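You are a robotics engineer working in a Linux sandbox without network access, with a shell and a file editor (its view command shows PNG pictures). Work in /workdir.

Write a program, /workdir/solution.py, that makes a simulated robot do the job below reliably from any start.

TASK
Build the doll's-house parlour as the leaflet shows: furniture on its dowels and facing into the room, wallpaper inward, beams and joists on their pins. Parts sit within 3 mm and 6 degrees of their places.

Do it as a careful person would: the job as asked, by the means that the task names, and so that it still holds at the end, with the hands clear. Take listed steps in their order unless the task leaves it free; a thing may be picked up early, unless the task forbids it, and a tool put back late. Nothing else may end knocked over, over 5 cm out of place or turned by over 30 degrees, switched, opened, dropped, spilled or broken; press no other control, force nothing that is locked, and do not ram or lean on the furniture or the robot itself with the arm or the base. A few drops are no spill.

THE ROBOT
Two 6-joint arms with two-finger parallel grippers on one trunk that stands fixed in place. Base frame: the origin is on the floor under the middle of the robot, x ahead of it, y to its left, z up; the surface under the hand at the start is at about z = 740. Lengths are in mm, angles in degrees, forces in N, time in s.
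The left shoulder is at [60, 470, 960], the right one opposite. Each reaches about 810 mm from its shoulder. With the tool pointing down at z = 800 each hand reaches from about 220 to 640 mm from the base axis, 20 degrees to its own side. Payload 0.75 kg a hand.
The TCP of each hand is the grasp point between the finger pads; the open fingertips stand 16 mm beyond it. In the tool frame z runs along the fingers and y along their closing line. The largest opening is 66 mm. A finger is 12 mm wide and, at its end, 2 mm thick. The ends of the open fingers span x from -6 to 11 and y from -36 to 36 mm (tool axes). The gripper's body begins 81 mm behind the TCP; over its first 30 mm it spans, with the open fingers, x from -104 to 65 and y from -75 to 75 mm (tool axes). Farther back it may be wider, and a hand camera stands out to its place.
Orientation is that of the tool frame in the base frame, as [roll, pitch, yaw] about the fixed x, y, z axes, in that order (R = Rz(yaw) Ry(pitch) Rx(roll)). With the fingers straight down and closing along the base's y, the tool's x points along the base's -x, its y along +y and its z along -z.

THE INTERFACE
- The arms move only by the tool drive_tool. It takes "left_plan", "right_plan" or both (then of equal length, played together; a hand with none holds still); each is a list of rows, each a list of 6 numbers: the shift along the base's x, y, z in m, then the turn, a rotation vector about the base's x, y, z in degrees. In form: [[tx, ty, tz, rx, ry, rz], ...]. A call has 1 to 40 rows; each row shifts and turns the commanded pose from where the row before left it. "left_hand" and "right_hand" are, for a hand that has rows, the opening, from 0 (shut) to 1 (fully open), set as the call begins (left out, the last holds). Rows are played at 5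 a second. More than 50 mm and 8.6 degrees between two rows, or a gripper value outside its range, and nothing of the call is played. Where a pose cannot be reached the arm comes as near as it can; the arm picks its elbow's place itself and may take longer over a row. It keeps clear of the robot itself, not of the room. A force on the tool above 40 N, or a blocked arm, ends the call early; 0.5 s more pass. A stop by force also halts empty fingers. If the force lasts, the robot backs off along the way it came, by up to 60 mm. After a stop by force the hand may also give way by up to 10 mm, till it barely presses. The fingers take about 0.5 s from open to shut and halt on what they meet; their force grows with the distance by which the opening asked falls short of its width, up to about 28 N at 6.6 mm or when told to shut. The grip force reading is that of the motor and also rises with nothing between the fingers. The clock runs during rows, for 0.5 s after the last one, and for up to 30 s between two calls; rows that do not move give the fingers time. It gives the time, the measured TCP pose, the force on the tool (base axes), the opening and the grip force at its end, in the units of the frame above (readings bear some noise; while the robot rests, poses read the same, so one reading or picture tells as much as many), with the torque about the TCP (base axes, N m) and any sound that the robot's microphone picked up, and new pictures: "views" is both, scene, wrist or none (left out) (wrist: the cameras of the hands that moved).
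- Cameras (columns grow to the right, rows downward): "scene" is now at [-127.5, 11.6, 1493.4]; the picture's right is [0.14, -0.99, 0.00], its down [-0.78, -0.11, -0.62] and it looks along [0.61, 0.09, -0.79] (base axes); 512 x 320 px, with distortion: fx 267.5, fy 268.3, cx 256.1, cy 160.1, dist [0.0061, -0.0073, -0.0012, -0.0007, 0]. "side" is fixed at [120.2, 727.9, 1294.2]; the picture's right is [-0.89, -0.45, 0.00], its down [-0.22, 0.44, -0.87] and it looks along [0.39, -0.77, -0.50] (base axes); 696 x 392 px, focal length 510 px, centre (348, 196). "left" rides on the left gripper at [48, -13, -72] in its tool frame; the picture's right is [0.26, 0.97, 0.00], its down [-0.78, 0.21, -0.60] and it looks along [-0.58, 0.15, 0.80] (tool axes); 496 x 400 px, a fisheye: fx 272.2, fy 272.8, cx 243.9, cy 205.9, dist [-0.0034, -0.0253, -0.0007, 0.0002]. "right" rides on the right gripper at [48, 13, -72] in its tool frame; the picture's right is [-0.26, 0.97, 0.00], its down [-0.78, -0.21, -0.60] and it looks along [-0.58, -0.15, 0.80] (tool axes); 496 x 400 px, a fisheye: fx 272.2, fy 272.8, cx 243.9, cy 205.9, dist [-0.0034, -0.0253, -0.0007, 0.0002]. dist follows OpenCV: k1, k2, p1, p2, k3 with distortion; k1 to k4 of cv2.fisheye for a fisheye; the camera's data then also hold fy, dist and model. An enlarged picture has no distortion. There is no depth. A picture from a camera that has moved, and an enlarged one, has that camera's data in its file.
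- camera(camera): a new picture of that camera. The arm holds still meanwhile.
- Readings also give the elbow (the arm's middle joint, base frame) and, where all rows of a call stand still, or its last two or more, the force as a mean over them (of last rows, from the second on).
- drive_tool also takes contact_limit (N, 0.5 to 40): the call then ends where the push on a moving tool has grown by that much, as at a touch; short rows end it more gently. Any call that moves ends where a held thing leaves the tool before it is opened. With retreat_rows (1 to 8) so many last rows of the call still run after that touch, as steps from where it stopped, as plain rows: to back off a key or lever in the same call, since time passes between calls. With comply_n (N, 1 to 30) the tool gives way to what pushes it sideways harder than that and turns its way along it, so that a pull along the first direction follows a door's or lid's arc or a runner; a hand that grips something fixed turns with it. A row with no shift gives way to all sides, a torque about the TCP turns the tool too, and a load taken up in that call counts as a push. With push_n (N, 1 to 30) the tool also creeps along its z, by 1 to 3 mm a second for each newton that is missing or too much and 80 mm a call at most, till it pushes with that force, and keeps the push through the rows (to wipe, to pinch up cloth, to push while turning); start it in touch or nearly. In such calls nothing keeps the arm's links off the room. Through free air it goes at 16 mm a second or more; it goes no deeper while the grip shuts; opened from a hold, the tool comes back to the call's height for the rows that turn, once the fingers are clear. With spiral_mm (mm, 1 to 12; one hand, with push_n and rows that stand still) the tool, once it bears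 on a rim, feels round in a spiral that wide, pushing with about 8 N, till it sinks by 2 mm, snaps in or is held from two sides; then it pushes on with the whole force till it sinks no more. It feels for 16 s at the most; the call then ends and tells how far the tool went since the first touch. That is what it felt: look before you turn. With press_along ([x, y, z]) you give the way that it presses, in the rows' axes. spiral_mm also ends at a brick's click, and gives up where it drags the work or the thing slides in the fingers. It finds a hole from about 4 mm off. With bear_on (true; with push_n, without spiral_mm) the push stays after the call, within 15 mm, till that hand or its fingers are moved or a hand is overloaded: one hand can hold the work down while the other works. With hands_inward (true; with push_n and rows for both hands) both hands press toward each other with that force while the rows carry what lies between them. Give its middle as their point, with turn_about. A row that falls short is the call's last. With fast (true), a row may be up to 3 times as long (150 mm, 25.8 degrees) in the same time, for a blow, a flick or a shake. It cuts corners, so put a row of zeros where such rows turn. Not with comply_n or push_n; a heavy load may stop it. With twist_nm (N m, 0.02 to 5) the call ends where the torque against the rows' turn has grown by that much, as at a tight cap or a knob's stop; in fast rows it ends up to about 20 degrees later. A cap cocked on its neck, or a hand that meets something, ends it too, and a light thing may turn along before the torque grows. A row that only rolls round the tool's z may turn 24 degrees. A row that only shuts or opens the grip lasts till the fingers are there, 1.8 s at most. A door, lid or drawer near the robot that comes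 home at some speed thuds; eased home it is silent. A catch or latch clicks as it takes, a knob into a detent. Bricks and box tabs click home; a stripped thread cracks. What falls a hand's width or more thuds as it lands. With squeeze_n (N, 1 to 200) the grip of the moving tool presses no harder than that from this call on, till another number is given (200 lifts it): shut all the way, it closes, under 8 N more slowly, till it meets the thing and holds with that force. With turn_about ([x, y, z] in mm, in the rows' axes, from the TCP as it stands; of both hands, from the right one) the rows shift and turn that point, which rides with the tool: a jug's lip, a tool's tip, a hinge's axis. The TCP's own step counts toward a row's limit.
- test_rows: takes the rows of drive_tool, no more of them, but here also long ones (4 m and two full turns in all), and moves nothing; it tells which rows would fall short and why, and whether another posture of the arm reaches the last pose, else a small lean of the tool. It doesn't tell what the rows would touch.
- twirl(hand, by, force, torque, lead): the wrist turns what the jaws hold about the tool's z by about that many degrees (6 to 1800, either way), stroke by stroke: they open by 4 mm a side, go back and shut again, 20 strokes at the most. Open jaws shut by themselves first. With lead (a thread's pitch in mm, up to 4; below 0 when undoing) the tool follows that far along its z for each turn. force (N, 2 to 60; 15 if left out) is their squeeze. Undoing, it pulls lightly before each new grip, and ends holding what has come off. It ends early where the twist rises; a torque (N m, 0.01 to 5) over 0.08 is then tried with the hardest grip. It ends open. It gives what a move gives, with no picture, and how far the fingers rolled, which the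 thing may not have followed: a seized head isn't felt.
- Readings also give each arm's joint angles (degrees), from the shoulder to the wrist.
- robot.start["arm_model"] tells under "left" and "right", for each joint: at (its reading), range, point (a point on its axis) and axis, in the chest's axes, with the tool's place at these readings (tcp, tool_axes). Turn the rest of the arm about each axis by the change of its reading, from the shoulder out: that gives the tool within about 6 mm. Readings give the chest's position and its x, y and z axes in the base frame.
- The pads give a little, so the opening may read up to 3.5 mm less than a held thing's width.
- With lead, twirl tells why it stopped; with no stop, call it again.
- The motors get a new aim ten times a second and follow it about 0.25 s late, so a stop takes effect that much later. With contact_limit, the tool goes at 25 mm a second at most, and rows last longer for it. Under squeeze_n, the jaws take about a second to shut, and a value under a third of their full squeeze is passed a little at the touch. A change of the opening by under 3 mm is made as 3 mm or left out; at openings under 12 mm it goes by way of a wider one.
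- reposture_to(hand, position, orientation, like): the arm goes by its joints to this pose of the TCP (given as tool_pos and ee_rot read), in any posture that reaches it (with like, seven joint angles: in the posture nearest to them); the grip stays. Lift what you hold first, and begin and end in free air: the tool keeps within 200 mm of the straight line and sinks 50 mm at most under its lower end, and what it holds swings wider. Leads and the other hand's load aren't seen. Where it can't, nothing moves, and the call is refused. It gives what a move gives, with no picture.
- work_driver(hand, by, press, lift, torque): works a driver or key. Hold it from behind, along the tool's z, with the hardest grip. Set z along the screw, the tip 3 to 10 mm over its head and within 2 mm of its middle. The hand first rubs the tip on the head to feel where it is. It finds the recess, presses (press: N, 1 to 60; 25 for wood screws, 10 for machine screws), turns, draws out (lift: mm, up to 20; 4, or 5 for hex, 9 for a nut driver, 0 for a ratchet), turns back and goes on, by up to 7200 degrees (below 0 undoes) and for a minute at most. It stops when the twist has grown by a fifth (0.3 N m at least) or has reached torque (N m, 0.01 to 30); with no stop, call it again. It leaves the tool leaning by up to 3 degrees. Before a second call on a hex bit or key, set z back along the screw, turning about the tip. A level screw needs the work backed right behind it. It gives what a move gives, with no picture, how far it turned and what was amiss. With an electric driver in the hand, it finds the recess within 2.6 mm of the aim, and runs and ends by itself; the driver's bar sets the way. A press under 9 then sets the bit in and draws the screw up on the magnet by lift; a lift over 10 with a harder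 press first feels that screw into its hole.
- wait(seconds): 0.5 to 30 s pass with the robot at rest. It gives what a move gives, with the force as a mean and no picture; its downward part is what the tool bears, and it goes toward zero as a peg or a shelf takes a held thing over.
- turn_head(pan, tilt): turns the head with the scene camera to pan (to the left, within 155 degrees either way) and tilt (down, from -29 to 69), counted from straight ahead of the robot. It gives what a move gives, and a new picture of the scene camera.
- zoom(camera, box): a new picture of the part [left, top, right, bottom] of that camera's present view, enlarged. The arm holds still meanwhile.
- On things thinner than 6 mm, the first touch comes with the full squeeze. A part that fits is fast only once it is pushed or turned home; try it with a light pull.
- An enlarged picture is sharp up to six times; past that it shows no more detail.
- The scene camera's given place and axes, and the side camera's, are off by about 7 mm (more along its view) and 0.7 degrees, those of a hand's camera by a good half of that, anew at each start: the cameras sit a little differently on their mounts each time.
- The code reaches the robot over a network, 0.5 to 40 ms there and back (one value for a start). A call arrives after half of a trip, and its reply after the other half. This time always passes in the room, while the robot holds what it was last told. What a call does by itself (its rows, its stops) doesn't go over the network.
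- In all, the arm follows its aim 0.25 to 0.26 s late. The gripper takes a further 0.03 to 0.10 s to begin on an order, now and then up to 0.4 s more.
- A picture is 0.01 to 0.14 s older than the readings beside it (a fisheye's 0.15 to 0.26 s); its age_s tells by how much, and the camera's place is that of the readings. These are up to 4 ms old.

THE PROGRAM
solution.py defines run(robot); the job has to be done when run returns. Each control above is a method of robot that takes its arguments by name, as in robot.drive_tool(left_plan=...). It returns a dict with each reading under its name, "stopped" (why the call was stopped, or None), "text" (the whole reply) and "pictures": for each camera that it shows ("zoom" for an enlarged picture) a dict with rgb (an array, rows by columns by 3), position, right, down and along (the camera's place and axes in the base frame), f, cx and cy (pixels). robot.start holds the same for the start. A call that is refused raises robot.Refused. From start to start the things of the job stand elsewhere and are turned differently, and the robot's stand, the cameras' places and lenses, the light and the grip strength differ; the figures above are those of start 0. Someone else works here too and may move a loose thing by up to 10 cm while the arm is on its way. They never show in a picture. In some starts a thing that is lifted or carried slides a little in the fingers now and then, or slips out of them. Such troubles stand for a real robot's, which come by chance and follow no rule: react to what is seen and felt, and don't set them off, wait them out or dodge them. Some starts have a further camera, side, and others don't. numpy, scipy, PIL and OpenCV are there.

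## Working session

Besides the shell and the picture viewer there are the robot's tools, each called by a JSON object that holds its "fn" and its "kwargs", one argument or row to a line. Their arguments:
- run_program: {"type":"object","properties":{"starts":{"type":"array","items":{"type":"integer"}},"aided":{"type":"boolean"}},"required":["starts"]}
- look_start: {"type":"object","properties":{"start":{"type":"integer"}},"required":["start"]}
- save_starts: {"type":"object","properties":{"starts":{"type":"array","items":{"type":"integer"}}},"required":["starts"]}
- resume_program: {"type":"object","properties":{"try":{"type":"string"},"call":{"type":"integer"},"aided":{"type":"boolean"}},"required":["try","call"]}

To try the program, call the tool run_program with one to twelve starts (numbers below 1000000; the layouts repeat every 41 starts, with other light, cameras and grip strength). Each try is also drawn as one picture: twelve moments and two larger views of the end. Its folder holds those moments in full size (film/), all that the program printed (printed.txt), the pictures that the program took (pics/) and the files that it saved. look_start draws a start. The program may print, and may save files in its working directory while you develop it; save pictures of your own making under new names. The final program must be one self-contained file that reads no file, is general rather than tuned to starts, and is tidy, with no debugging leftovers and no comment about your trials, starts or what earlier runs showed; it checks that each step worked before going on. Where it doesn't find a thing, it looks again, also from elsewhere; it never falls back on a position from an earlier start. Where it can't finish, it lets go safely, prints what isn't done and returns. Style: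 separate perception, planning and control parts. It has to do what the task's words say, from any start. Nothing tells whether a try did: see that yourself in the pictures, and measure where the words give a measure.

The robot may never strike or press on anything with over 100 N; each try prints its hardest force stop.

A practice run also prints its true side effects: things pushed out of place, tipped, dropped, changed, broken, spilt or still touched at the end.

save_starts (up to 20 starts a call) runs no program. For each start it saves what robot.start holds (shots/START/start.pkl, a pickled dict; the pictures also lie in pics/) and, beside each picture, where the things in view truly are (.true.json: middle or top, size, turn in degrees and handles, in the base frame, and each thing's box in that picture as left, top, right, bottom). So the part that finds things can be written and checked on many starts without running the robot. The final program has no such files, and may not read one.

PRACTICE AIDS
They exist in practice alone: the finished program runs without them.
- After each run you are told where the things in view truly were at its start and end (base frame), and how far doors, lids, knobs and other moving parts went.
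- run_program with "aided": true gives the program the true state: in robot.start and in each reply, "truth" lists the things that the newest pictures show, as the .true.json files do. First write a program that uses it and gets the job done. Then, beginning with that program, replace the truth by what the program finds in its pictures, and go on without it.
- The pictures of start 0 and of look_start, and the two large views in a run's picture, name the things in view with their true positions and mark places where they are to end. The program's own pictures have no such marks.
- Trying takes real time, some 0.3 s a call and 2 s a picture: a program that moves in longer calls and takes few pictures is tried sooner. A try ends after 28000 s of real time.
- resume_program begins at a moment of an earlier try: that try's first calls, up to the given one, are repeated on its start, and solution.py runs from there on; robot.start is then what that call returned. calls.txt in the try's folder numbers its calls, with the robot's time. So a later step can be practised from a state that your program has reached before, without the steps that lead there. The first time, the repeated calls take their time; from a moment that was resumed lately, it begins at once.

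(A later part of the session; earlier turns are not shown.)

```bash
cd /workdir; cat src/20_vision.py src/22_reckon.py
```

```text
# ======================================================================================
# Perception: pictures, and fitting models to their edges
# ======================================================================================

class View:
    """One picture with its lens, and the camera's pose."""

    def __init__(self, picture):
        axes = np.array([picture["right"], picture["down"], picture["along"]], float).T
        u, _, v = np.linalg.svd(axes)
        self.read_pose = pose(picture["position"], u @ v)
        self.pose = self.read_pose.copy()
        self.focal = np.array([picture["f"], picture.get("fy", picture["f"])], float)
        self.centre = np.array([picture["cx"], picture["cy"]], float)
        self.lens = np.array(picture.get("dist", np.zeros(5)), float)
        self.fisheye = picture.get("model") == "fisheye"
        self.rgb = np.asarray(picture["rgb"], np.float32)
        self.size = np.array(self.rgb.shape[1::-1])
        self.doubt, self.masks = np.zeros((6, 6)), []

    def slack(self, pivot):
        """Covariance, about pivot, of how far a model there may seem off in this view alone."""
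        line = pivot - self.pose[:3, 3]
        slack = repivot(self.doubt, self.pose[:3, 3], pivot) + spread_of(0.08 + 0.1 * np.linalg.norm(line) / self.focal[0], 0.12)
        slack[:3, :3] += np.outer(line, line) * 0.008 ** 2
        return slack

    def _bend(self, xy):
        """Lens distortion of ideal picture coordinates."""
        k, r2 = self.lens, (xy ** 2).sum(-1, keepdims=True)
        if self.fisheye:
            return xy * (1 + r2 * (k[0] + r2 * (k[1] + r2 * (k[2] + r2 * k[3]))))
        slant = k[[3, 2]]
        return (xy * (1 + r2 * (k[0] + r2 * (k[1] + r2 * k[4])))
                + 2 * xy * (xy @ slant)[..., None] + r2 * slant)

    def project(self, points):
        """Pixels of points; those behind the camera come out far outside the picture."""
        p = (np.asarray(points, float) - self.pose[:3, 3]) @ self.pose[:3, :3]
        r = np.hypot(p[..., :1], p[..., 1:2]) + 1e-9
        angle = np.arctan2(r, p[..., 2:])
        limit = 1.3 if self.fisheye or not self.lens.any() else 0.95
        xy = p[..., :2] / r * (angle if self.fisheye else np.tan(np.minimum(angle, limit)))
        return np.where(angle < limit, self._bend(xy) * self.focal + self.centre, -1e4)

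    def rays(self, pixels):
        seen = (np.asarray(pixels, float) - self.centre) / self.focal
        xy = seen.copy()
        for _ in range(8 if self.lens.any() else 0):
            xy += seen - self._bend(xy)
        if self.fisheye:
            angle = np.linalg.norm(xy, axis=-1, keepdims=True) + 1e-9
            local = np.concatenate([xy / angle * np.sin(angle), np.cos(angle)], -1)
        else:
            local = unit(np.concatenate([xy, np.ones_like(xy[..., :1])], -1))
        return local @ self.pose[:3, :3].T

    def inside(self, pixels, margin=4):
        ok = ((pixels > margin) & (pixels < self.size - 1 - margin)).all(-1)
        if self.fisheye:
            ok &= np.linalg.norm((pixels - self.centre) / self.focal, axis=-1) < 0.98
        return ok

    def sample(self, pixels, image=None):
        pixels = pixels.astype(np.float32)
        return cv2.remap(self.rgb if image is None else image, pixels[..., 0], pixels[..., 1],
                         cv2.INTER_LINEAR, borderMode=cv2.BORDER_REPLICATE)


SHADE = np.array([0.58, 0.56, 0.5])


class Hits:
    """What rays from one point meet first among some bodies."""

    def __init__(self, bodies, origin, rays):
        count = len(rays)
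        nearness, self.trust = np.zeros(count), np.ones(count)
        self.body, self.face = np.full(count, -1), np.full(count, -1)
        self.normal, self.albedo = np.zeros((count, 3)), np.full((count, 3), np.nan)
        for index, body in enumerate(bodies):
            shape, R = body.shape, body.pose[:3, :3]
            towards = body.middle - origin
            reach = towards @ towards - shape.radius ** 2
            chosen = np.flatnonzero(rays @ towards > np.sqrt(reach)) if reach > 0 else np.arange(count)
            if not len(chosen):
                continue
            near, face = shape.cast((origin - body.pose[:3, 3]) @ R, rays[chosen] @ R)
            first = near > nearness[chosen]
            chosen, face = chosen[first], face[first]
            nearness[chosen], self.body[chosen], self.face[chosen] = near[first], index, face
            self.normal[chosen] = shape.planes[face, :3] @ R.T
            self.albedo[chosen], self.trust[chosen] = shape.colours[face], shape.trust[face]
        self.distance = 1 / np.maximum(nearness, 1e-6)
        self.colour = self.albedo * (SHADE + (1 - SHADE) * np.maximum(self.normal[:, 2:], 0))


def tone(rgb):
    """Brightness and two hue values, in which exposure, colour cast and shade are offsets."""
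    mix = np.array([[0.35, 0.45, 0.2], [1, -1, 0], [0.5, 0.5, -1]], np.float32)
    return np.log(np.maximum(rgb, 0) + 12) @ mix.T


class Outline:
    """Points on the visible edges of some bodies, with how each edge should look in a view."""

    def __init__(self, view, bodies, others=(), spacing=4.0, most=1200):
        self.view, eye = view, view.pose[:3, 3]
        found = [self._candidates(index, body, spacing) for index, body in enumerate(bodies)]
        points, tangents, owner, trust, is_line, source = (np.concatenate(c) for c in zip(*found))
        pixels = view.project(points)
        keep = np.flatnonzero(view.inside(pixels))
        keep = keep[np.unique(np.linspace(0, len(keep) - 1, min(len(keep), 3 * most)).astype(int))]
        points, tangents, pixels, is_line = points[keep], tangents[keep], pixels[keep], is_line[keep]
        along = unit(view.project(points + 0.05 * tangents) - pixels)
        across = along[:, ::-1] * (1, -1)
        offsets = np.array([-2.6, -0.5, 0.5, 2.6])
        rays = view.rays(pixels + offsets[:, None, None] * across)
        hits = Hits(list(bodies) + list(others), eye, rays.reshape(-1, 3))
        colour, normal = hits.colour.reshape(4, -1, 3), hits.normal.reshape(4, -1, 3)
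        distance = np.linalg.norm(points - eye, axis=1)
        nearest = hits.distance.reshape(4, -1)
        slack = 1 + 4 * distance / view.focal[0]
        own = (hits.body.reshape(4, -1) == owner[keep]) & (np.abs(nearest - distance) < 3 * slack)
        visible = own[1:3].any(0) & (nearest[1:3].min(0) > distance - 3 * slack)
        blocked = (hits.trust.reshape(4, -1) == 0).any(0)
        tones = tone(colour)
        step = tones[2] - tones[1]
        unknown = np.isnan(step).any(1)
        differs = (unknown | (np.abs(step).max(1) > 0.06) | ((normal[1] * normal[2]).sum(1) < 0.6)
                   | (np.abs(nearest[1] - nearest[2]) > 6 * slack))
        change = np.nan_to_num(np.abs(tones[[0, 3]] - tones[[1, 2]])).max((0, 2))
        crowded = change > 0.08 + 0.25 * np.nan_to_num(np.abs(step).max(1))
        good = np.flatnonzero(visible & ~blocked & np.where(is_line, ~differs & ~crowded, differs))
        good = good[np.unique(np.linspace(0, len(good) - 1, min(len(good), most)).astype(int))]
        self.points, self.pixels, self.across = points[good], pixels[good], across[good]
        self.step, self.is_line, self.distance = step[good], is_line[good], distance[good]
        self.owner, self.source = owner[keep][good], source[keep][good]
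        self.trust = trust[keep][good] * np.where(crowded[good], 0.35, 1)
        sheet = np.cross(rays[1], tangents)[good]
        self.gradient = sheet / ((sheet * (rays[2] - rays[1])[good]).sum(1) * self.distance + 1e-12)[:, None]

    def _candidates(self, index, body, spacing):
        shape, view = body.shape, self.view
        eye = apply(inverse(body.pose), view.pose[:3, 3])
        facing = shape.planes[:, :3] @ eye + shape.planes[:, 3] > 0
        a, b = facing[shape.edges[:, 2]], facing[shape.edges[:, 3]]
        trust = shape.trust[shape.edges[:, 2]]
        chosen = np.flatnonzero(((a != b) | (a & shape.creased)) & (trust > 0))
        ends = np.vstack([shape.points[shape.edges[chosen, :2]], shape.lines])
        trust = np.r_[trust[chosen], np.full(len(shape.lines), 0.6)]
        name = np.r_[chosen, -1 - np.arange(len(shape.lines))]
        run = ends[:, 1] - ends[:, 0]
        sweep = np.arccos(np.clip((unit(ends[:, 0] - eye) * unit(ends[:, 1] - eye)).sum(1), -1, 1))
        count = np.floor(sweep * view.focal[0] / spacing + name * 0.618 % 1).astype(int)
        edge = np.repeat(np.arange(len(ends)), count)
        share = (np.arange(len(edge)) - np.repeat(np.cumsum(count) - count, count) + 0.5) / count[edge]
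        return (apply(body.pose, ends[edge, 0] + share[:, None] * run[edge]),
                unit(run[edge]) @ body.pose[:3, :3].T, np.full(len(edge), index), trust[edge],
                name[edge] < 0, np.c_[name[edge], share])

    def __len__(self):
        return len(self.points)

    def search(self, reach):
        """Score, for each point, the places across its edge where the picture may show that edge."""
        self.offsets = np.arange(-reach - 3, reach + 3.1, 0.5)
        grid = self.pixels[:, None] + self.offsets[:, None] * self.across[:, None]
        along = self.across[:, None, ::-1] * (1, -1)
        rgb = sum(self.view.sample(grid + k * along) for k in (-1.3, 0, 1.3)) / 3
        tones = tone(gaussian_filter1d(rgb, 1.0, axis=1))
        before, after = np.roll(tones, 4, 1), np.roll(tones, -4, 1)
        jump, expected = after - before, self.step[:, None]
        size = np.linalg.norm(jump * (1, 1.5, 1), axis=2)
        spread = (0.4, 0.1, 0.14) + 0.35 * np.abs(expected) + 0.06 * np.abs(expected[..., :1])
        misfit = np.nan_to_num((((jump - 0.85 * expected) / spread) ** 2).sum(2), nan=1.5)
        score = size ** 2 / (size ** 2 + 0.012) * np.exp(-0.35 * misfit)
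        slope = np.linalg.norm(gaussian_filter1d(rgb, 1.3, axis=1, order=1), axis=2)
        if self.is_line.any():
            light = rgb[self.is_line].sum(2)
            slope[self.is_line] = -gaussian_filter1d(light - light.mean(1, keepdims=True), 2.6, axis=1,
                                                     order=2, truncate=6)
            ridge = np.maximum(tones - np.maximum(np.roll(tones, 6, 1), np.roll(tones, -6, 1)), 0)
            ridge = ridge[self.is_line, :, 0]
            score[self.is_line] = ridge ** 2 / (ridge ** 2 + 0.0015)
        left, right = np.roll(slope, 1, 1), np.roll(slope, -1, 1)
        peak = (slope > left) & (slope >= right) & (np.abs(self.offsets) <= reach)
        self.score = np.where(peak & self.view.inside(grid, 1), score, 0)
        self.place = self.offsets + 0.25 * (left - right) / np.minimum(left + right - 2 * slope, -1e-6)
        return self

    def jacobian(self, pivot):
        """Pixels that each point moves across its edge per mm and per degree about pivot."""
        return np.c_[self.gradient, np.radians(np.cross(self.points - pivot, self.gradient))]

    def match(self, predicted, width):
        """For each point: where its edge lies, near the predicted offset, and how surely."""
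        weight = self.score * np.exp(-0.5 * ((self.place - predicted[:, None]) / width) ** 2)
        weight = weight ** 2
        total = weight.sum(1)
        return (weight * self.place).sum(1) / (total + 1e-12), total / (total + 0.06)

    def support(self, predicted, width):
        """How well the picture backs each row of predicted offsets."""
        blurred = maximum_filter1d(self.score, 2 * int(width) + 1, axis=1)
        blurred = gaussian_filter1d(blurred, max(width, 0.8), axis=1)
        blurred[:, [0, -1]] = 0
        index = np.clip(np.rint((predicted - self.offsets[0]) * 2), 0, len(self.offsets) - 1).astype(int)
        return blurred[np.arange(len(self)), index] @ self.trust


class Fit:
    """A rigid motion about a pivot that brings model edges onto picture edges.

    Slacks hold, for each outline, the covariance of what its view alone may be off by.
    """

    def __init__(self, outlines, slacks, pivot, prior, offset, widths, start):
        self.twist, self.own = start, np.zeros((len(outlines), 6))
        jacobians = [o.jacobian(pivot) for o in outlines]
        for width in widths:
            grams, pulls, self.counts = [], [], []
            for outline, J, slack, own in zip(outlines, jacobians, slacks, self.own):
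                place, sure = outline.match(J @ (self.twist + own), width)
                weighted = J.T * sure * outline.trust / (1.5 * width ** 2)
                damping = np.linalg.inv(np.eye(6) + weighted @ J @ slack)
                grams.append(damping @ weighted @ J)
                pulls.append(damping @ weighted @ place)
                self.counts.append(float(sure @ outline.trust))
            self.information = sum(grams)
            self.twist = np.linalg.solve(self.information + prior, sum(pulls) - prior @ offset)
            self.own = [slack @ (pull - gram @ self.twist) for slack, pull, gram in zip(slacks, pulls, grams)]
        self.covariance = np.linalg.inv(self.information + prior)
        self.count = sum(self.counts)
        self.share = self.count / max(sum(o.trust.sum() for o in outlines), 1e-6)
        self.motion = motion(self.twist, pivot)


def align(outline_of, move, pivot, covariance, rounds=4, slack_of=lambda view: np.zeros((6, 6))):
    """Fit edges, given the covariance of the motion about pivot that may be needed.

    outline_of() gives the present outlines and move(M) shifts the model by M.
    Returns the last Fit, or None where too little of the model is in view.
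    """
    prior, total, fit = np.linalg.inv(covariance), np.eye(4), None
    doubt, random = covariance, np.random.default_rng(0)
    for _ in range(rounds):
        outlines = [o for o in outline_of() if len(o) >= 8]
        if not outlines:
            return None
        jacobians, slacks = [o.jacobian(pivot) for o in outlines], [slack_of(o.view) for o in outlines]
        J = np.vstack(jacobians)
        spread = np.percentile(np.sqrt(((J @ doubt) * J).sum(1)), 80)
        loose = max(np.median(np.sqrt(((j @ slack) * j).sum(1))) for j, slack in zip(jacobians, slacks))
        for o in outlines:
            o.search(int(np.clip(2.6 * np.hypot(spread, loose) + 2, 4, 48)))
        offset = twist_of(total, pivot)
        starts, width = [np.zeros(6)], max(spread, 1.0)
        if spread > 1.5:
            starts, width = _likely_twists(outlines, jacobians, doubt, spread, random), 1.5 + spread / 12
        widths = np.geomspace(1.3 * np.hypot(width, min(loose, 2)), 0.7, 6)
        fits = [Fit(outlines, slacks, pivot, prior, offset, widths, start) for start in starts]
        fit = max(fits, key=lambda f: f.count - 0.5 * (offset + f.twist) @ prior @ (offset + f.twist))
        move(fit.motion)
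        total = fit.motion @ total
        travel = np.percentile(np.abs(J @ fit.twist), 90)
        if travel < 0.7 and spread < 3:
            break
        doubt = doubt * min(1.0, (0.5 + 0.2 * travel) / max(spread, 1e-6)) ** 2
    return fit


def _likely_twists(outlines, jacobians, covariance, spread, random):
    """Search the motions that the covariance allows; returns the few best that differ."""
    root, J = np.linalg.cholesky(covariance), np.vstack(jacobians)
    units = random.normal(size=(int(np.clip(250 * spread, 500, 4000)), 6)) * 1.15
    units[0] = 0
    best = units[:1]
    for share, width in ((0.3, 0.3), (0.12, 0.18), (0.05, 0.08), (0, 0.05)):
        twists = units @ root.T
        value = sum(o.support((twists @ j.T).astype(np.float32), max(1.0, width * spread * 2))
                    for o, j in zip(outlines, jacobians)) - (units ** 2).sum(1)
        best = units[np.argsort(-value)[:40]]
        units = np.vstack([best, np.repeat(best, 15, 0) + share * random.normal(size=(600, 6))])
    kept = []
    for twist in best @ root.T:
        if all(np.std(J @ (twist - other)) > 1.5 for other in kept):
            kept.append(twist)
    return kept[:4]


def spread_of(shift, angle):
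    """Covariance of a motion from the deviations of its shifts and turns."""
    return np.diag(np.r_[np.broadcast_to(shift, 3), np.broadcast_to(angle, 3)].astype(float) ** 2)


def locate_camera(view, landmarks, others, covariance, carried=()):
    """Correct view.pose, and the bodies carried with the camera, by bodies whose poses are known."""
    def move(M):
        for thing in (view, *carried):
            thing.pose = inverse(M) @ thing.pose

    return align(lambda: [Outline(view, landmarks, [*others, *carried])], move, view.pose[:3, 3].copy(), covariance)


def repivot(covariance, old, new):
    """The covariance of a motion about one pivot, as that about another."""
    A = np.eye(6)
    A[:3, 3:] = np.radians(np.cross(np.eye(3), new - old)).T
    return A @ covariance @ A.T


class Reckoning:
    """Where the kit and the hands truly are, given what the motors read.

    A Kalman filter learns the kit's place and each arm's errors (of its joints' zeros, gears
    and sag, and of its links) from what the hand cameras see. It also follows a remainder that
    holds only near the present posture.
    """

    ARM = np.r_[[1.6] * 6, [0.5] * 12, [0.3] * 6, [0.06] * 3, [0.12] * 3, [1.0] * 8, [0.5] * 3]
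    FLEETING = np.r_[24:30, 38:41]

    def __init__(self, kit):
        self.first_kit, self.last = kit, {}
        self.covariance = np.diag(np.r_[12, 12, 12, 0.8, self.ARM, self.ARM] ** 2)
        self.state = np.zeros(len(self.covariance))

    @property
    def kit(self):
        return pose(self.first_kit[:3, 3] + self.state[:3], turn(self.state[3] * Z) @ self.first_kit[:3, :3])

    def _slots(self, side):
        return 4 + np.arange(len(self.ARM)) + (side < 0) * len(self.ARM)

    @staticmethod
    def _features(side, q):
        links, angle = link_poses(side, q), np.radians(q - (30, 35, 75, 0, 60, 0))
        sag = gravity_levers(side, q) @ (1.0, 0.55, 0.4)
        bend = np.hstack([np.diag(f) for f in (np.ones(6), np.sin(angle), np.cos(angle) - 1, sag, np.ones(6))])
        return bend, np.c_[np.eye(3), links[1, :3, 2], links[2, :3, 2], links[5, :3, :3], np.eye(3)]

    def errors(self, side, q):
        """What has to be added to the joint angles, and then to the tool's position."""
        bend, shift = self._features(side, q)
        state = self.state[self._slots(side)]
        return bend @ state[:30], shift @ state[30:]

    def tool(self, side, q):
        """The tool's pose in the kit frame at these readings."""
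        bend, shift = self.errors(side, q)
        return inverse(self.kit) @ shifted(forward(side, q + bend), shift)

    def readings(self, side, tool):
        """The readings at which the tool has this pose in the kit frame."""
        goal = self.kit @ tool
        q = backward(side, goal)
        for _ in range(3):
            bend, shift = self.errors(side, q)
            q = backward(side, shifted(goal, -shift)) - bend
        return q

    def arrive(self, side, q):
        kept = np.exp(-np.linalg.norm(q - self.last.get(side, q)) / 40)
        self.last[side], slots = q, self._slots(side)[self.FLEETING]
        self.state[slots] *= kept
        self.covariance[slots] *= kept
        self.covariance[:, slots] *= kept
        self.covariance[slots, slots] += (1 - kept ** 2) * self.ARM[self.FLEETING] ** 2

    def _sensitivity(self, side, q, pivot):
        bend, shift = self._features(side, q)
        kit, H = self.kit, np.zeros((6, len(self.state)))
        H[:3, :3], H[:, 3] = -np.eye(3), -np.r_[np.radians(np.cross(Z, apply(kit, pivot) - kit[:3, 3])), Z]
        H[:, self._slots(side)] = np.c_[joint_motions(side, q + self.errors(side, q)[0], apply(kit, pivot)) @ bend,
                                        np.vstack([shift, 0 * shift])]
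        return np.kron(np.eye(2), kit[:3, :3].T) @ H

    def doubt(self, side, q, pivot):
        """Covariance of the hand's pose, as a motion about pivot."""
        H = self._sensitivity(side, q, pivot)
        return H @ self.covariance @ H.T + spread_of(0.25, 0.07)

    def learn(self, side, q, pivot, twist, information):
        """Take in that the hand was seen to lie off by twist."""
        prior = self.doubt(side, q, pivot)
        gain = self.covariance @ self._sensitivity(side, q, pivot).T @ np.linalg.inv(prior)
        self.state += gain @ twist
        self.covariance -= gain @ (prior - np.linalg.inv(np.linalg.inv(prior) + information)) @ gain.T
```

```bash
cd /workdir; cat src/23_world.py src/24_kit.py src/25_search.py src/26_eyes.py
```

```text
class Part(Body):
    """A loose part: where it is, how surely, and which hand holds it."""

    def __init__(self, kind, at, doubt):
        super().__init__(kind, SHAPES[kind], at)
        self.doubt, self.holder, self.grip, self.hold, self.place = doubt, None, None, None, None


class World:
    """What is known of the bench and the arms, in the kit frame."""

    def __init__(self, kit, hands):
        self.reckoning, self.hands, self.parts = Reckoning(kit), hands, []

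    def tool(self, hand):
        return self.reckoning.tool(hand.side, hand.q)

    def links(self, hand):
        bend, shift = self.reckoning.errors(hand.side, hand.q)
        return inverse(self.reckoning.kit) @ pose(shift) @ link_poses(hand.side, hand.q + bend)

    def other(self, hand):
        return next(h for h in self.hands if h is not hand)

    def load(self, hand):
        return next((part for part in self.parts if part.holder is hand), None)

    def loose(self):
        return [part for part in self.parts if not part.holder and not part.place]

    def unseat(self, part):
        if part.place:
            part.place.part, part.place = None, None

    def forget(self, part):
        self.unseat(part)
        self.parts.remove(part)

    def refresh(self, _reply=None):
        for hand in self.hands:
            self.reckoning.arrive(hand.side, hand.q)
        for part in self.parts:
            if part.holder:
                part.pose = self.tool(part.holder) @ part.grip

    def attach(self, part, hand):
        part.holder, part.grip = hand, inverse(self.tool(hand)) @ part.pose

    def finger_masks(self, hand, tool=None):
        tool = self.tool(hand) if tool is None else tool
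        return [Body("finger", FINGER_MASKS[s], tool @ pose((0, s * hand.opening / 2, 0))) for s in (-1, 1)]

    def arm_masks(self, hand):
        links = self.links(hand)
        return (self.finger_masks(hand) + [Body("palm", PALM_MASKS[hand.side], links[5])]
                + [Body("link", shape, links[k]) for k, shape in LINK_MASKS.items()])


def find_kit(view):
    """The kit's pose in the frame of view.pose, from a picture of the whole bench; None if it isn't there."""
    cell = 6.0
    xs, ys = np.meshgrid(np.arange(-100, 1200, cell), np.arange(-900, 900, cell), indexing="ij")
    pixels = view.project(np.dstack([xs, ys, np.full_like(xs, 755)]))
    hues = np.ascontiguousarray(tone(view.sample(pixels))[..., 1:], np.float32)
    us, vs = np.meshgrid(np.arange(-432, 433, cell), np.arange(-432, 433, cell), indexing="ij")
    eye = np.array([0, 0, 5000.0])
    plan = Hits(FIXTURES, eye, unit(np.dstack([us, vs, 0 * us]).reshape(-1, 3) - eye))
    pattern = np.nan_to_num(tone(plan.colour)[:, 1:]).reshape(us.shape + (2,)).astype(np.float32)
    region = ((us > MAT_X[0] - 30) & (us < MAT_X[1] + 30) & (np.abs(vs) < MAT_Y[1] + 30)).astype(np.float32)
    pattern = (pattern - pattern[region > 0].mean(0)) * region[..., None]
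    best, middle = (0, None), (len(us) - 1) / 2
    for yaw in range(-90, 91, 5):
        turned = cv2.warpAffine(pattern, cv2.getRotationMatrix2D((middle, middle), yaw, 1), us.shape)
        _, score, _, (column, row) = cv2.minMaxLoc(cv2.matchTemplate(hues, turned, cv2.TM_CCORR))
        if score > best[0]:
            best = score, upright(xs[row, 0] + middle * cell, ys[0, column] + middle * cell, 750, yaw)
    if best[1] is None:
        return None
    read = view.pose
    view.pose = inverse(best[1]) @ read

    def move(M):
        view.pose = inverse(M) @ view.pose

    fit = align(lambda: [Outline(view, FIXTURES)], move, np.zeros(3), spread_of(9, (0.7, 0.7, 2)), rounds=6)
    if fit is None or fit.share < 0.4:
        return None
    level = turn(yaw_of(read @ inverse(view.pose)) * Z)
    return pose(read[:3, 3] - level @ view.pose[:3, 3], level)


# ======================================================================================
# Perception: finding parts wherever and however they lie
# ======================================================================================

def resting_turns(kind):
    """The rotations in which a part can rest on a level surface, one of each set that look alike."""
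    shape, kept = SHAPES[kind], np.zeros((0, 3, 3))
    planes = np.unique(ConvexHull(shape.points).equations.round(5), axis=0)
    step = min(np.degrees(9 / shape.radius), 15)
    for plane in sorted(planes, key=lambda p: p[2]):
        height = -plane[:3] @ shape.centre - plane[3]
        slant = np.linalg.norm(np.cross(planes[:, :3], plane[:3]), axis=1)
        margins = -(planes[:, :3] @ (shape.centre + height * plane[:3]) + planes[:, 3])[slant > 0.01] / slant[slant > 0.01]
        if margins.min() > 0.08 * height:
            down = Rotation.align_vectors([-Z], [plane[:3]])[0].as_matrix()
            for yaw in np.linspace(0, 360, 4 * int(90 / step + 1), endpoint=False):
                alike = turn(yaw * Z) @ down @ SYMMETRIES[kind][:, :3, :3]
                if not (np.einsum("aij,bij->ab", kept, alike) > 1 + 2 * np.cos(np.radians(0.7 * step))).any():
                    kept = np.vstack([kept, alike[:1]])
    return kept


RESTING_TURNS = Book(resting_turns)


def surface(bodies, xy, way=1):
    """Heights at which some bodies are first met from above (or from below); nan where they aren't."""
    eye = np.r_[xy.mean(0), 4000 * way]
    rays = unit(np.c_[xy, np.zeros(len(xy))] - eye)
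    hits = Hits(bodies, eye, rays)
    return np.where(hits.body >= 0, eye[2] + hits.distance * rays[:, 2], np.nan)


def settled(shape, at, ground, tipping=0.0):
    """The poses into which a part would sink on the ground; more than one if it is near tipping."""
    corners, centre = apply(at, shape.points), apply(at, shape.centre)
    low, high = corners.min(0), corners.max(0)
    xy = np.array(list(itertools.product(*[np.arange(low[k] + 0.4, high[k], 1.7) for k in (0, 1)])))
    lift = np.nan_to_num(surface(ground, xy), nan=BENCH_TOP) - surface([Body("", shape, at)], xy, -1)
    cloud = np.c_[xy - centre[:2], lift][np.isfinite(lift)]
    planes = ConvexHull(np.vstack([cloud, cloud[::7] - 99 * Z]), qhull_options="QJ").equations
    planes = planes[planes[:, 2] > 0.85]
    poses = [shifted(at, cloud[:, 2].max() * Z)] if not len(planes) else []
    for offset in tipping * np.array([(0, 0), (1, 0), (-1, 0), (0, 1), (0, -1)] if len(planes) else np.zeros((0, 2))):
        plane = planes[(-(planes[:, :2] @ offset + planes[:, 3]) / planes[:, 2]).argmin()]
        tilt = np.degrees(np.cross(Z, plane[:3])) if plane[2] < 0.9995 else np.zeros(3)
        rest = motion(np.r_[0, 0, -plane[3] / plane[2], tilt], centre) @ at
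        if all(np.linalg.norm(gap(rest, other)) > 4 for other in poses):
            poses.append(rest)
    return poses


def on_free_bench(points):
    return (points[..., 0] > BENCH_X[0]) & (points[..., 0] < MAT_X[1] + 28) & (np.abs(points[..., 1]) < BENCH_Y - 30)


def likeness(seen, expected):
    """From 0 to 1: how well tones match, allowing for light and shade."""
    light = np.maximum(np.abs(seen[..., 0] - expected[..., 0] + 0.12) - 0.33, 0) / 0.25
    warmth = seen[..., 1:] - expected[..., 1:]
    return np.exp(-0.5 * (light ** 2 + (warmth[..., 0] / 0.075) ** 2 + ((warmth[..., 1] - warmth[..., 0]) / 0.1) ** 2))


class Evidence:
    """What a view shows beyond the things already known, for trying out guesses at a part's pose."""

    DIRECTIONS = np.array([(np.cos(a), np.sin(a)) for a in np.arange(8) * np.pi / 8], np.float32)

    def __init__(self, view, known):
        self.view, size = view, tuple(view.size.tolist())
        grid = np.stack(np.meshgrid(*[np.arange(0.5, n, 2) for n in size]), -1)
        hits = Hits(list(known) + view.masks, view.pose[:3, 3], view.rays(grid.reshape(-1, 2)))

        def image(values):
            return cv2.resize(np.float32(values).reshape(*grid.shape[:2], -1), size, interpolation=cv2.INTER_NEAREST)

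        tones = tone(cv2.GaussianBlur(view.rgb, (0, 0), 0.9)).astype(np.float32)
        self.tones, expected = tones, tone(hits.colour)
        misfit = view.sample(grid, tones).reshape(-1, 3) - expected
        on_mat, on_bench = ((hits.albedo == colour).all(1) & (hits.normal[:, 2] > 0.9) for colour in (GREEN, BENCH))
        tint = np.median(misfit[on_mat if on_mat.sum() > 300 else hits.body >= 0], 0)
        if on_bench.sum() > 300:
            expected[on_bench] += np.median(misfit[on_bench], 0) - tint
        self.tones, expected = tones - np.float32(tint), image(np.nan_to_num(expected))
        near = [np.roll(expected, shift, (0, 1)) for shift in ((0, 0), (2, 0), (-2, 0), (0, 2), (0, -2))]
        self.explained = np.max([likeness(self.tones, tones) for tones in near], 0)
        self.shaded = np.maximum(self.explained, 0.6 * likeness(self.tones, expected + np.float32((-0.6, 0.01, 0.02))))
        self.depth = image(np.where(hits.trust > 0, hits.distance, 0) * view.inside(grid.reshape(-1, 2)))
        self.searched = image((hits.trust > 0) & on_free_bench(self.at_height(grid.reshape(-1, 2), BENCH_TOP)))
        self.known_edges = cv2.dilate(np.float32(np.abs(cv2.Laplacian(expected, -1)).max(2) > 0.1), np.ones((5, 5)))
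        slopes = np.stack([cv2.Sobel(tones * np.float32((1, 1.5, 1)), -1, *order) for order in ((1, 0), (0, 1))], -1) / 8
        power = ((slopes @ self.DIRECTIONS.T) ** 2).sum(2)
        total = (slopes ** 2).sum((2, 3))[..., None] + 1e-9
        self.edges = np.float32((power / total) ** 3 * total / (total + 0.035 ** 2) * (1 - 0.4 * self.known_edges[..., None]))
        self.widened = {}

    def _scale(self, point):
        return self.view.focal[0] / np.linalg.norm(point - self.view.pose[:3, 3])

    def at_height(self, pixels, height):
        rays, eye = self.view.rays(pixels), self.view.pose[:3, 3]
        return eye + rays * (height - eye[2]) / np.minimum(rays[..., 2:], -0.05)

    def spots(self, shape, count):
        """(Strength, point) where something of a part's colours shows that nothing known accounts for."""
        colours = np.unique(shape.colours, axis=0)
        fits = np.max([likeness(self.tones, tone(c * shade)) for c in colours for shade in (1, SHADE)], 0)
        busy = cv2.blur(self.edges.max(2) * (1 - self.known_edges), (5, 5))
        strange = np.maximum(1 - self.shaded, 1.5 * np.maximum(busy - 0.25, 0)) * self.searched
        scale = self._scale(self.at_height(self.view.size / 2, 0))
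        heat, found = cv2.GaussianBlur(np.float32(fits * strange), (0, 0), 9 * scale), []
        for _ in range(count):
            _, strength, _, pixel = cv2.minMaxLoc(heat)
            found.append((strength, self.at_height(pixel, 10)))
            cv2.circle(heat, pixel, int(0.9 * shape.radius * scale), 0, -1)
        return found

    def test(self, shape, at, reach=0.0, step=1.0, toll=0.0):
        """The best (score, pose) of a part moved across the view by up to reach mm, at steps of that size.

        The toll is taken off the score as far as the part is in plain sight.
        """
        view, body = self.view, Body("", shape, at)
        scale, corners = self._scale(body.middle), view.project(apply(at, shape.points))
        if not view.inside(corners, -reach * scale).any() or corners.min() < -2000:
            return 0.0, at
        pitch = shape.radius / 11
        outline = Outline(view, [body], (), max(pitch * scale, 2), 160)
        inner = np.stack(np.meshgrid(*[np.arange(a, b, pitch * scale) for a, b in zip(corners.min(0), corners.max(0))]), -1).reshape(-1, 2)
        hits = Hits([body], view.pose[:3, 3], view.rays(inner))
        inner, distance, tones = inner[hits.body == 0], hits.distance[hits.body == 0], tone(hits.colour[hits.body == 0])
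        steps = np.arange(-(reach // step), reach // step + 1) * step * scale
        shifts = np.stack(np.meshgrid(steps, steps), -1).reshape(-1, 1, 2)
        width = 2 * int(0.6 * step * scale + 0.7) + 1
        if width not in self.widened:
            self.widened[width] = cv2.dilate(self.edges, np.ones((width, width)))

        def look(pixels, distances):
            columns, rows = np.clip(np.rint(pixels + shifts), 0, view.size - 1).astype(int).transpose(2, 0, 1)
            return rows, columns, self.depth[rows, columns] > distances - 6 - 0.7 * min(reach, 20)

        rows, columns, seen = look(inner, distance)
        gain = likeness(self.tones[rows, columns], np.float32(tones)) - np.maximum(self.shaded[rows, columns], 0.35)
        colour = (gain * seen).sum(1) - 100 * toll * seen.sum(1) / max(len(inner), 1)
        rows, columns, seen = look(outline.pixels, outline.distance)
        edges = self.widened[width][rows, columns, np.abs(outline.across @ self.DIRECTIONS.T).argmax(1)]
        scores = (colour + 1.6 * ((edges - 0.22 - 0.012 * width) * seen) @ np.sqrt(outline.trust)) / 100
        pixel = view.project(body.middle) + shifts[scores.argmax(), 0]
        return scores.max(), shifted(at, self.at_height(pixel, body.middle[2]) - body.middle) if reach else at

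    def guesses(self, kind, spot, ground):
        """The few likeliest poses of a part about some point, each resting on the ground."""
        shape, eye = SHAPES[kind], self.view.pose[:3, 3]
        level = np.nan_to_num(surface(ground, spot[None, :2]), nan=BENCH_TOP)[0].clip(BENCH_TOP, FLOOR_TOP)
        tried = []
        for R in RESTING_TURNS[kind]:
            middle = self.at_height(self.view.project(spot), level + (R @ shape.middle)[2] - (shape.points @ R[2]).min())
            tried.append(self.test(shape, pose(middle - R @ shape.middle, R), 0.75 * shape.radius, max(shape.radius / 18, 2)))
        tried = [self.test(shape, at, shape.radius / 7, 1.2) for _, at in sorted(tried, key=lambda t: -t[0])[:30]]
        found = []
        for _, at in sorted(tried, key=lambda t: -t[0])[:9]:
            for _ in range(2):
                middle = apply(at, shape.middle)
                rise = apply(settled(shape, at, ground)[0], shape.middle)[2] - middle[2]
                at = shifted(at, (eye - middle) * np.clip(rise, -15, 15) / (eye - middle)[2])
            for rest in settled(shape, at, ground, 6):
                found += [self.test(shape, turned, 4, 1) for turned in
                          (motion(np.r_[0, 0, 0, angle * Z], apply(rest, shape.middle)) @ rest for angle in np.array([-1, 0, 1]) * 170 / shape.radius)]
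        return distinct(kind, [(score + 0.15 * (lean_of(at) < 25), at) for score, at in found
                               if on_free_bench(apply(at, shape.middle))], 5)


def difference(kind, A, B):
    """How far a part's corners lie apart at two poses, its symmetries allowed for."""
    shape = SHAPES[kind]
    corners = np.c_[brick(*zip(shape.low, shape.high)), np.ones(8)].T
    return np.linalg.norm(A @ corners - B @ SYMMETRIES[kind] @ corners, axis=1).max(1).min()


def distinct(kind, scored, count):
    """The best of some (score, pose) that differ from each other."""
    kept = []
    for score, at in sorted(scored, key=lambda entry: -entry[0]):
        if len(kept) < count and all(difference(kind, at, other) > 7 for _, other in kept):
            kept.append((score, at))
    return kept


class Eyes:
    """Takes pictures, and corrects the world by them."""

    def __init__(self, link, world, head_view):
        self.link, self.world, self.head_view = link, world, head_view
        self.head_view.doubt = repivot(spread_of((1, 1, 2), 0.15), np.zeros(3), head_view.pose[:3, 3])
        self.mounts, self.lenses = {}, {}

    def calibrate(self, hand, replies):
        """Find how a hand's camera sits on it, from pictures of its fingers at several openings."""
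        views = [View(reply["pictures"][hand.name]) for reply in replies]
        given = inverse(hand.read_tool) @ views[-1].read_pose
        fingers = [[Body("finger", FINGERS[s], pose((0, s * reply[hand.name + "_opening"] / 2, 0))) for s in (-1, 1)]
                   for reply in replies]
        for view in views:
            view.pose = given

        def move(M):
            for view in views:
                view.pose = inverse(M) @ view.pose

        fit = align(lambda: [Outline(v, f, (), 3) for v, f in zip(views, fingers)], move, given[:3, 3], spread_of(4, 0.4), 6)
        good = fit is not None and fit.share > 0.4
        self.mounts[hand], self.lenses[hand] = views[0].pose if good else given, views[0]
        return good

    def _settle(self, view, doubt, others, carried=()):
        """Correct a view's pose by the fixtures in it. Returns the Fit, or None if they don't show."""
        before, view.doubt = view.pose, doubt
        fit = locate_camera(view, FIXTURES, others, doubt, carried)
        if fit is None or fit.count < 20 or fit.share < 0.3:
            view.pose = before
            return None
        view.doubt = np.linalg.inv(np.linalg.inv(doubt) + fit.information / 4)
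        return fit

    def from_hand(self, hand, reply=None):
        """A view from a hand's camera; this also corrects the reckoning of that arm."""
        world = self.world
        view = View((reply or self.link.call("camera", camera=hand.name))["pictures"][hand.name])
        view.pose = before = world.tool(hand) @ self.mounts[hand]
        load, pivot = world.load(hand), before[:3, 3]
        carried = world.finger_masks(hand) + ([Body(load.name, load.shape, load.pose)] if load else [])
        others = [p for p in world.parts if p is not load] + world.arm_masks(world.other(hand))
        fit = self._settle(view, world.reckoning.doubt(hand.side, hand.q, pivot), others, carried)
        if fit:
            world.reckoning.learn(hand.side, hand.q, pivot, gap(before, view.pose), fit.information / 8)
            world.refresh()
        view.masks = world.finger_masks(hand) + world.arm_masks(world.other(hand))
        return view

    def from_head(self, points, border=12):
        """An enlarged view from the head, of the region round some points."""
        head, world = self.head_view, self.world
        pixels = head.project(points)
        half = max((np.ptp(pixels, axis=0) / 2 + border) / head.size).clip(0.5 / 5.5, 0.5) * head.size
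        middle = np.clip((pixels.min(0) + pixels.max(0)) / 2, half, head.size - half)
        reply = self.link.call("zoom", camera="scene", box=np.rint(np.r_[middle - half, middle + half]).astype(int).tolist())
        view = View(reply["pictures"]["zoom"])
        view.pose = head.pose @ inverse(head.read_pose) @ view.read_pose
        view.masks = [mask for hand in world.hands for mask in world.arm_masks(hand)]
        self._settle(view, head.doubt, world.parts + view.masks)
        return view

    def _outline(self, view, part):
        return Outline(view, [part], FIXTURES + [p for p in self.world.parts if p is not part] + view.masks, 3.0, 500)

    def measure(self, part, views, doubt=None):
        """Correct a part's pose by some views. Returns the Fit, or None if they don't show the part there."""
        before, pivot = part.pose, part.middle

        def move(M):
            part.pose = M @ part.pose

        fit = align(lambda: [self._outline(view, part) for view in views], move, pivot,
                    part.doubt if doubt is None else doubt, slack_of=lambda view: view.slack(pivot))
        if fit is None or fit.count < 12 or fit.share < 0.35:
            part.pose = before
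            return None
        if part.holder:
            self.world.attach(part, part.holder)
        return fit

    def _information(self, view, part):
        """What a view would tell of a part's pose, as an inverse covariance about its middle."""
        outline = self._outline(view, part)
        J = outline.jacobian(part.middle)
        gram = (J.T * outline.trust * np.clip(np.nan_to_num(np.abs(outline.step).max(1), nan=0.2) / 0.5, 0, 1) ** 2) @ J / 2
        return np.linalg.inv(np.eye(6) + gram @ view.slack(part.middle)) @ gram

    def best_vantage(self, hand, vantages, part, views):
        """Of some (cost, tool pose), the pose from which a hand's camera adds most to the views of a part's foot."""
        world, low, high = self.world, part.shape.low, part.shape.high
        known = np.linalg.inv(spread_of(2, 2)) + sum(self._information(view, part) for view in views)
        feet = apply(part.pose, [(low[0], 0, low[2]), (high[0], 0, low[2])])

        def blur(vantage):
            cost, tool = vantage
            view, fingers = copy.copy(self.lenses[hand]), world.finger_masks(hand, tool)
            view.pose, view.masks = tool @ self.mounts[hand], fingers + world.arm_masks(world.other(hand))
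            J = Outline(view, FIXTURES, world.parts + view.masks, 16, 150).jacobian(view.pose[:3, 3])
            view.doubt = np.linalg.inv(np.linalg.inv(spread_of(1, 0.25)) + J.T @ J / 3)
            doubt = np.linalg.inv(known + self._information(view, part))
            return sum(np.sqrt(np.diag(repivot(doubt, part.middle, foot))[:3] @ (1, 1, 0.4)) for foot in feet) + 0.03 * cost

        return min(vantages, key=blur)[1]
```

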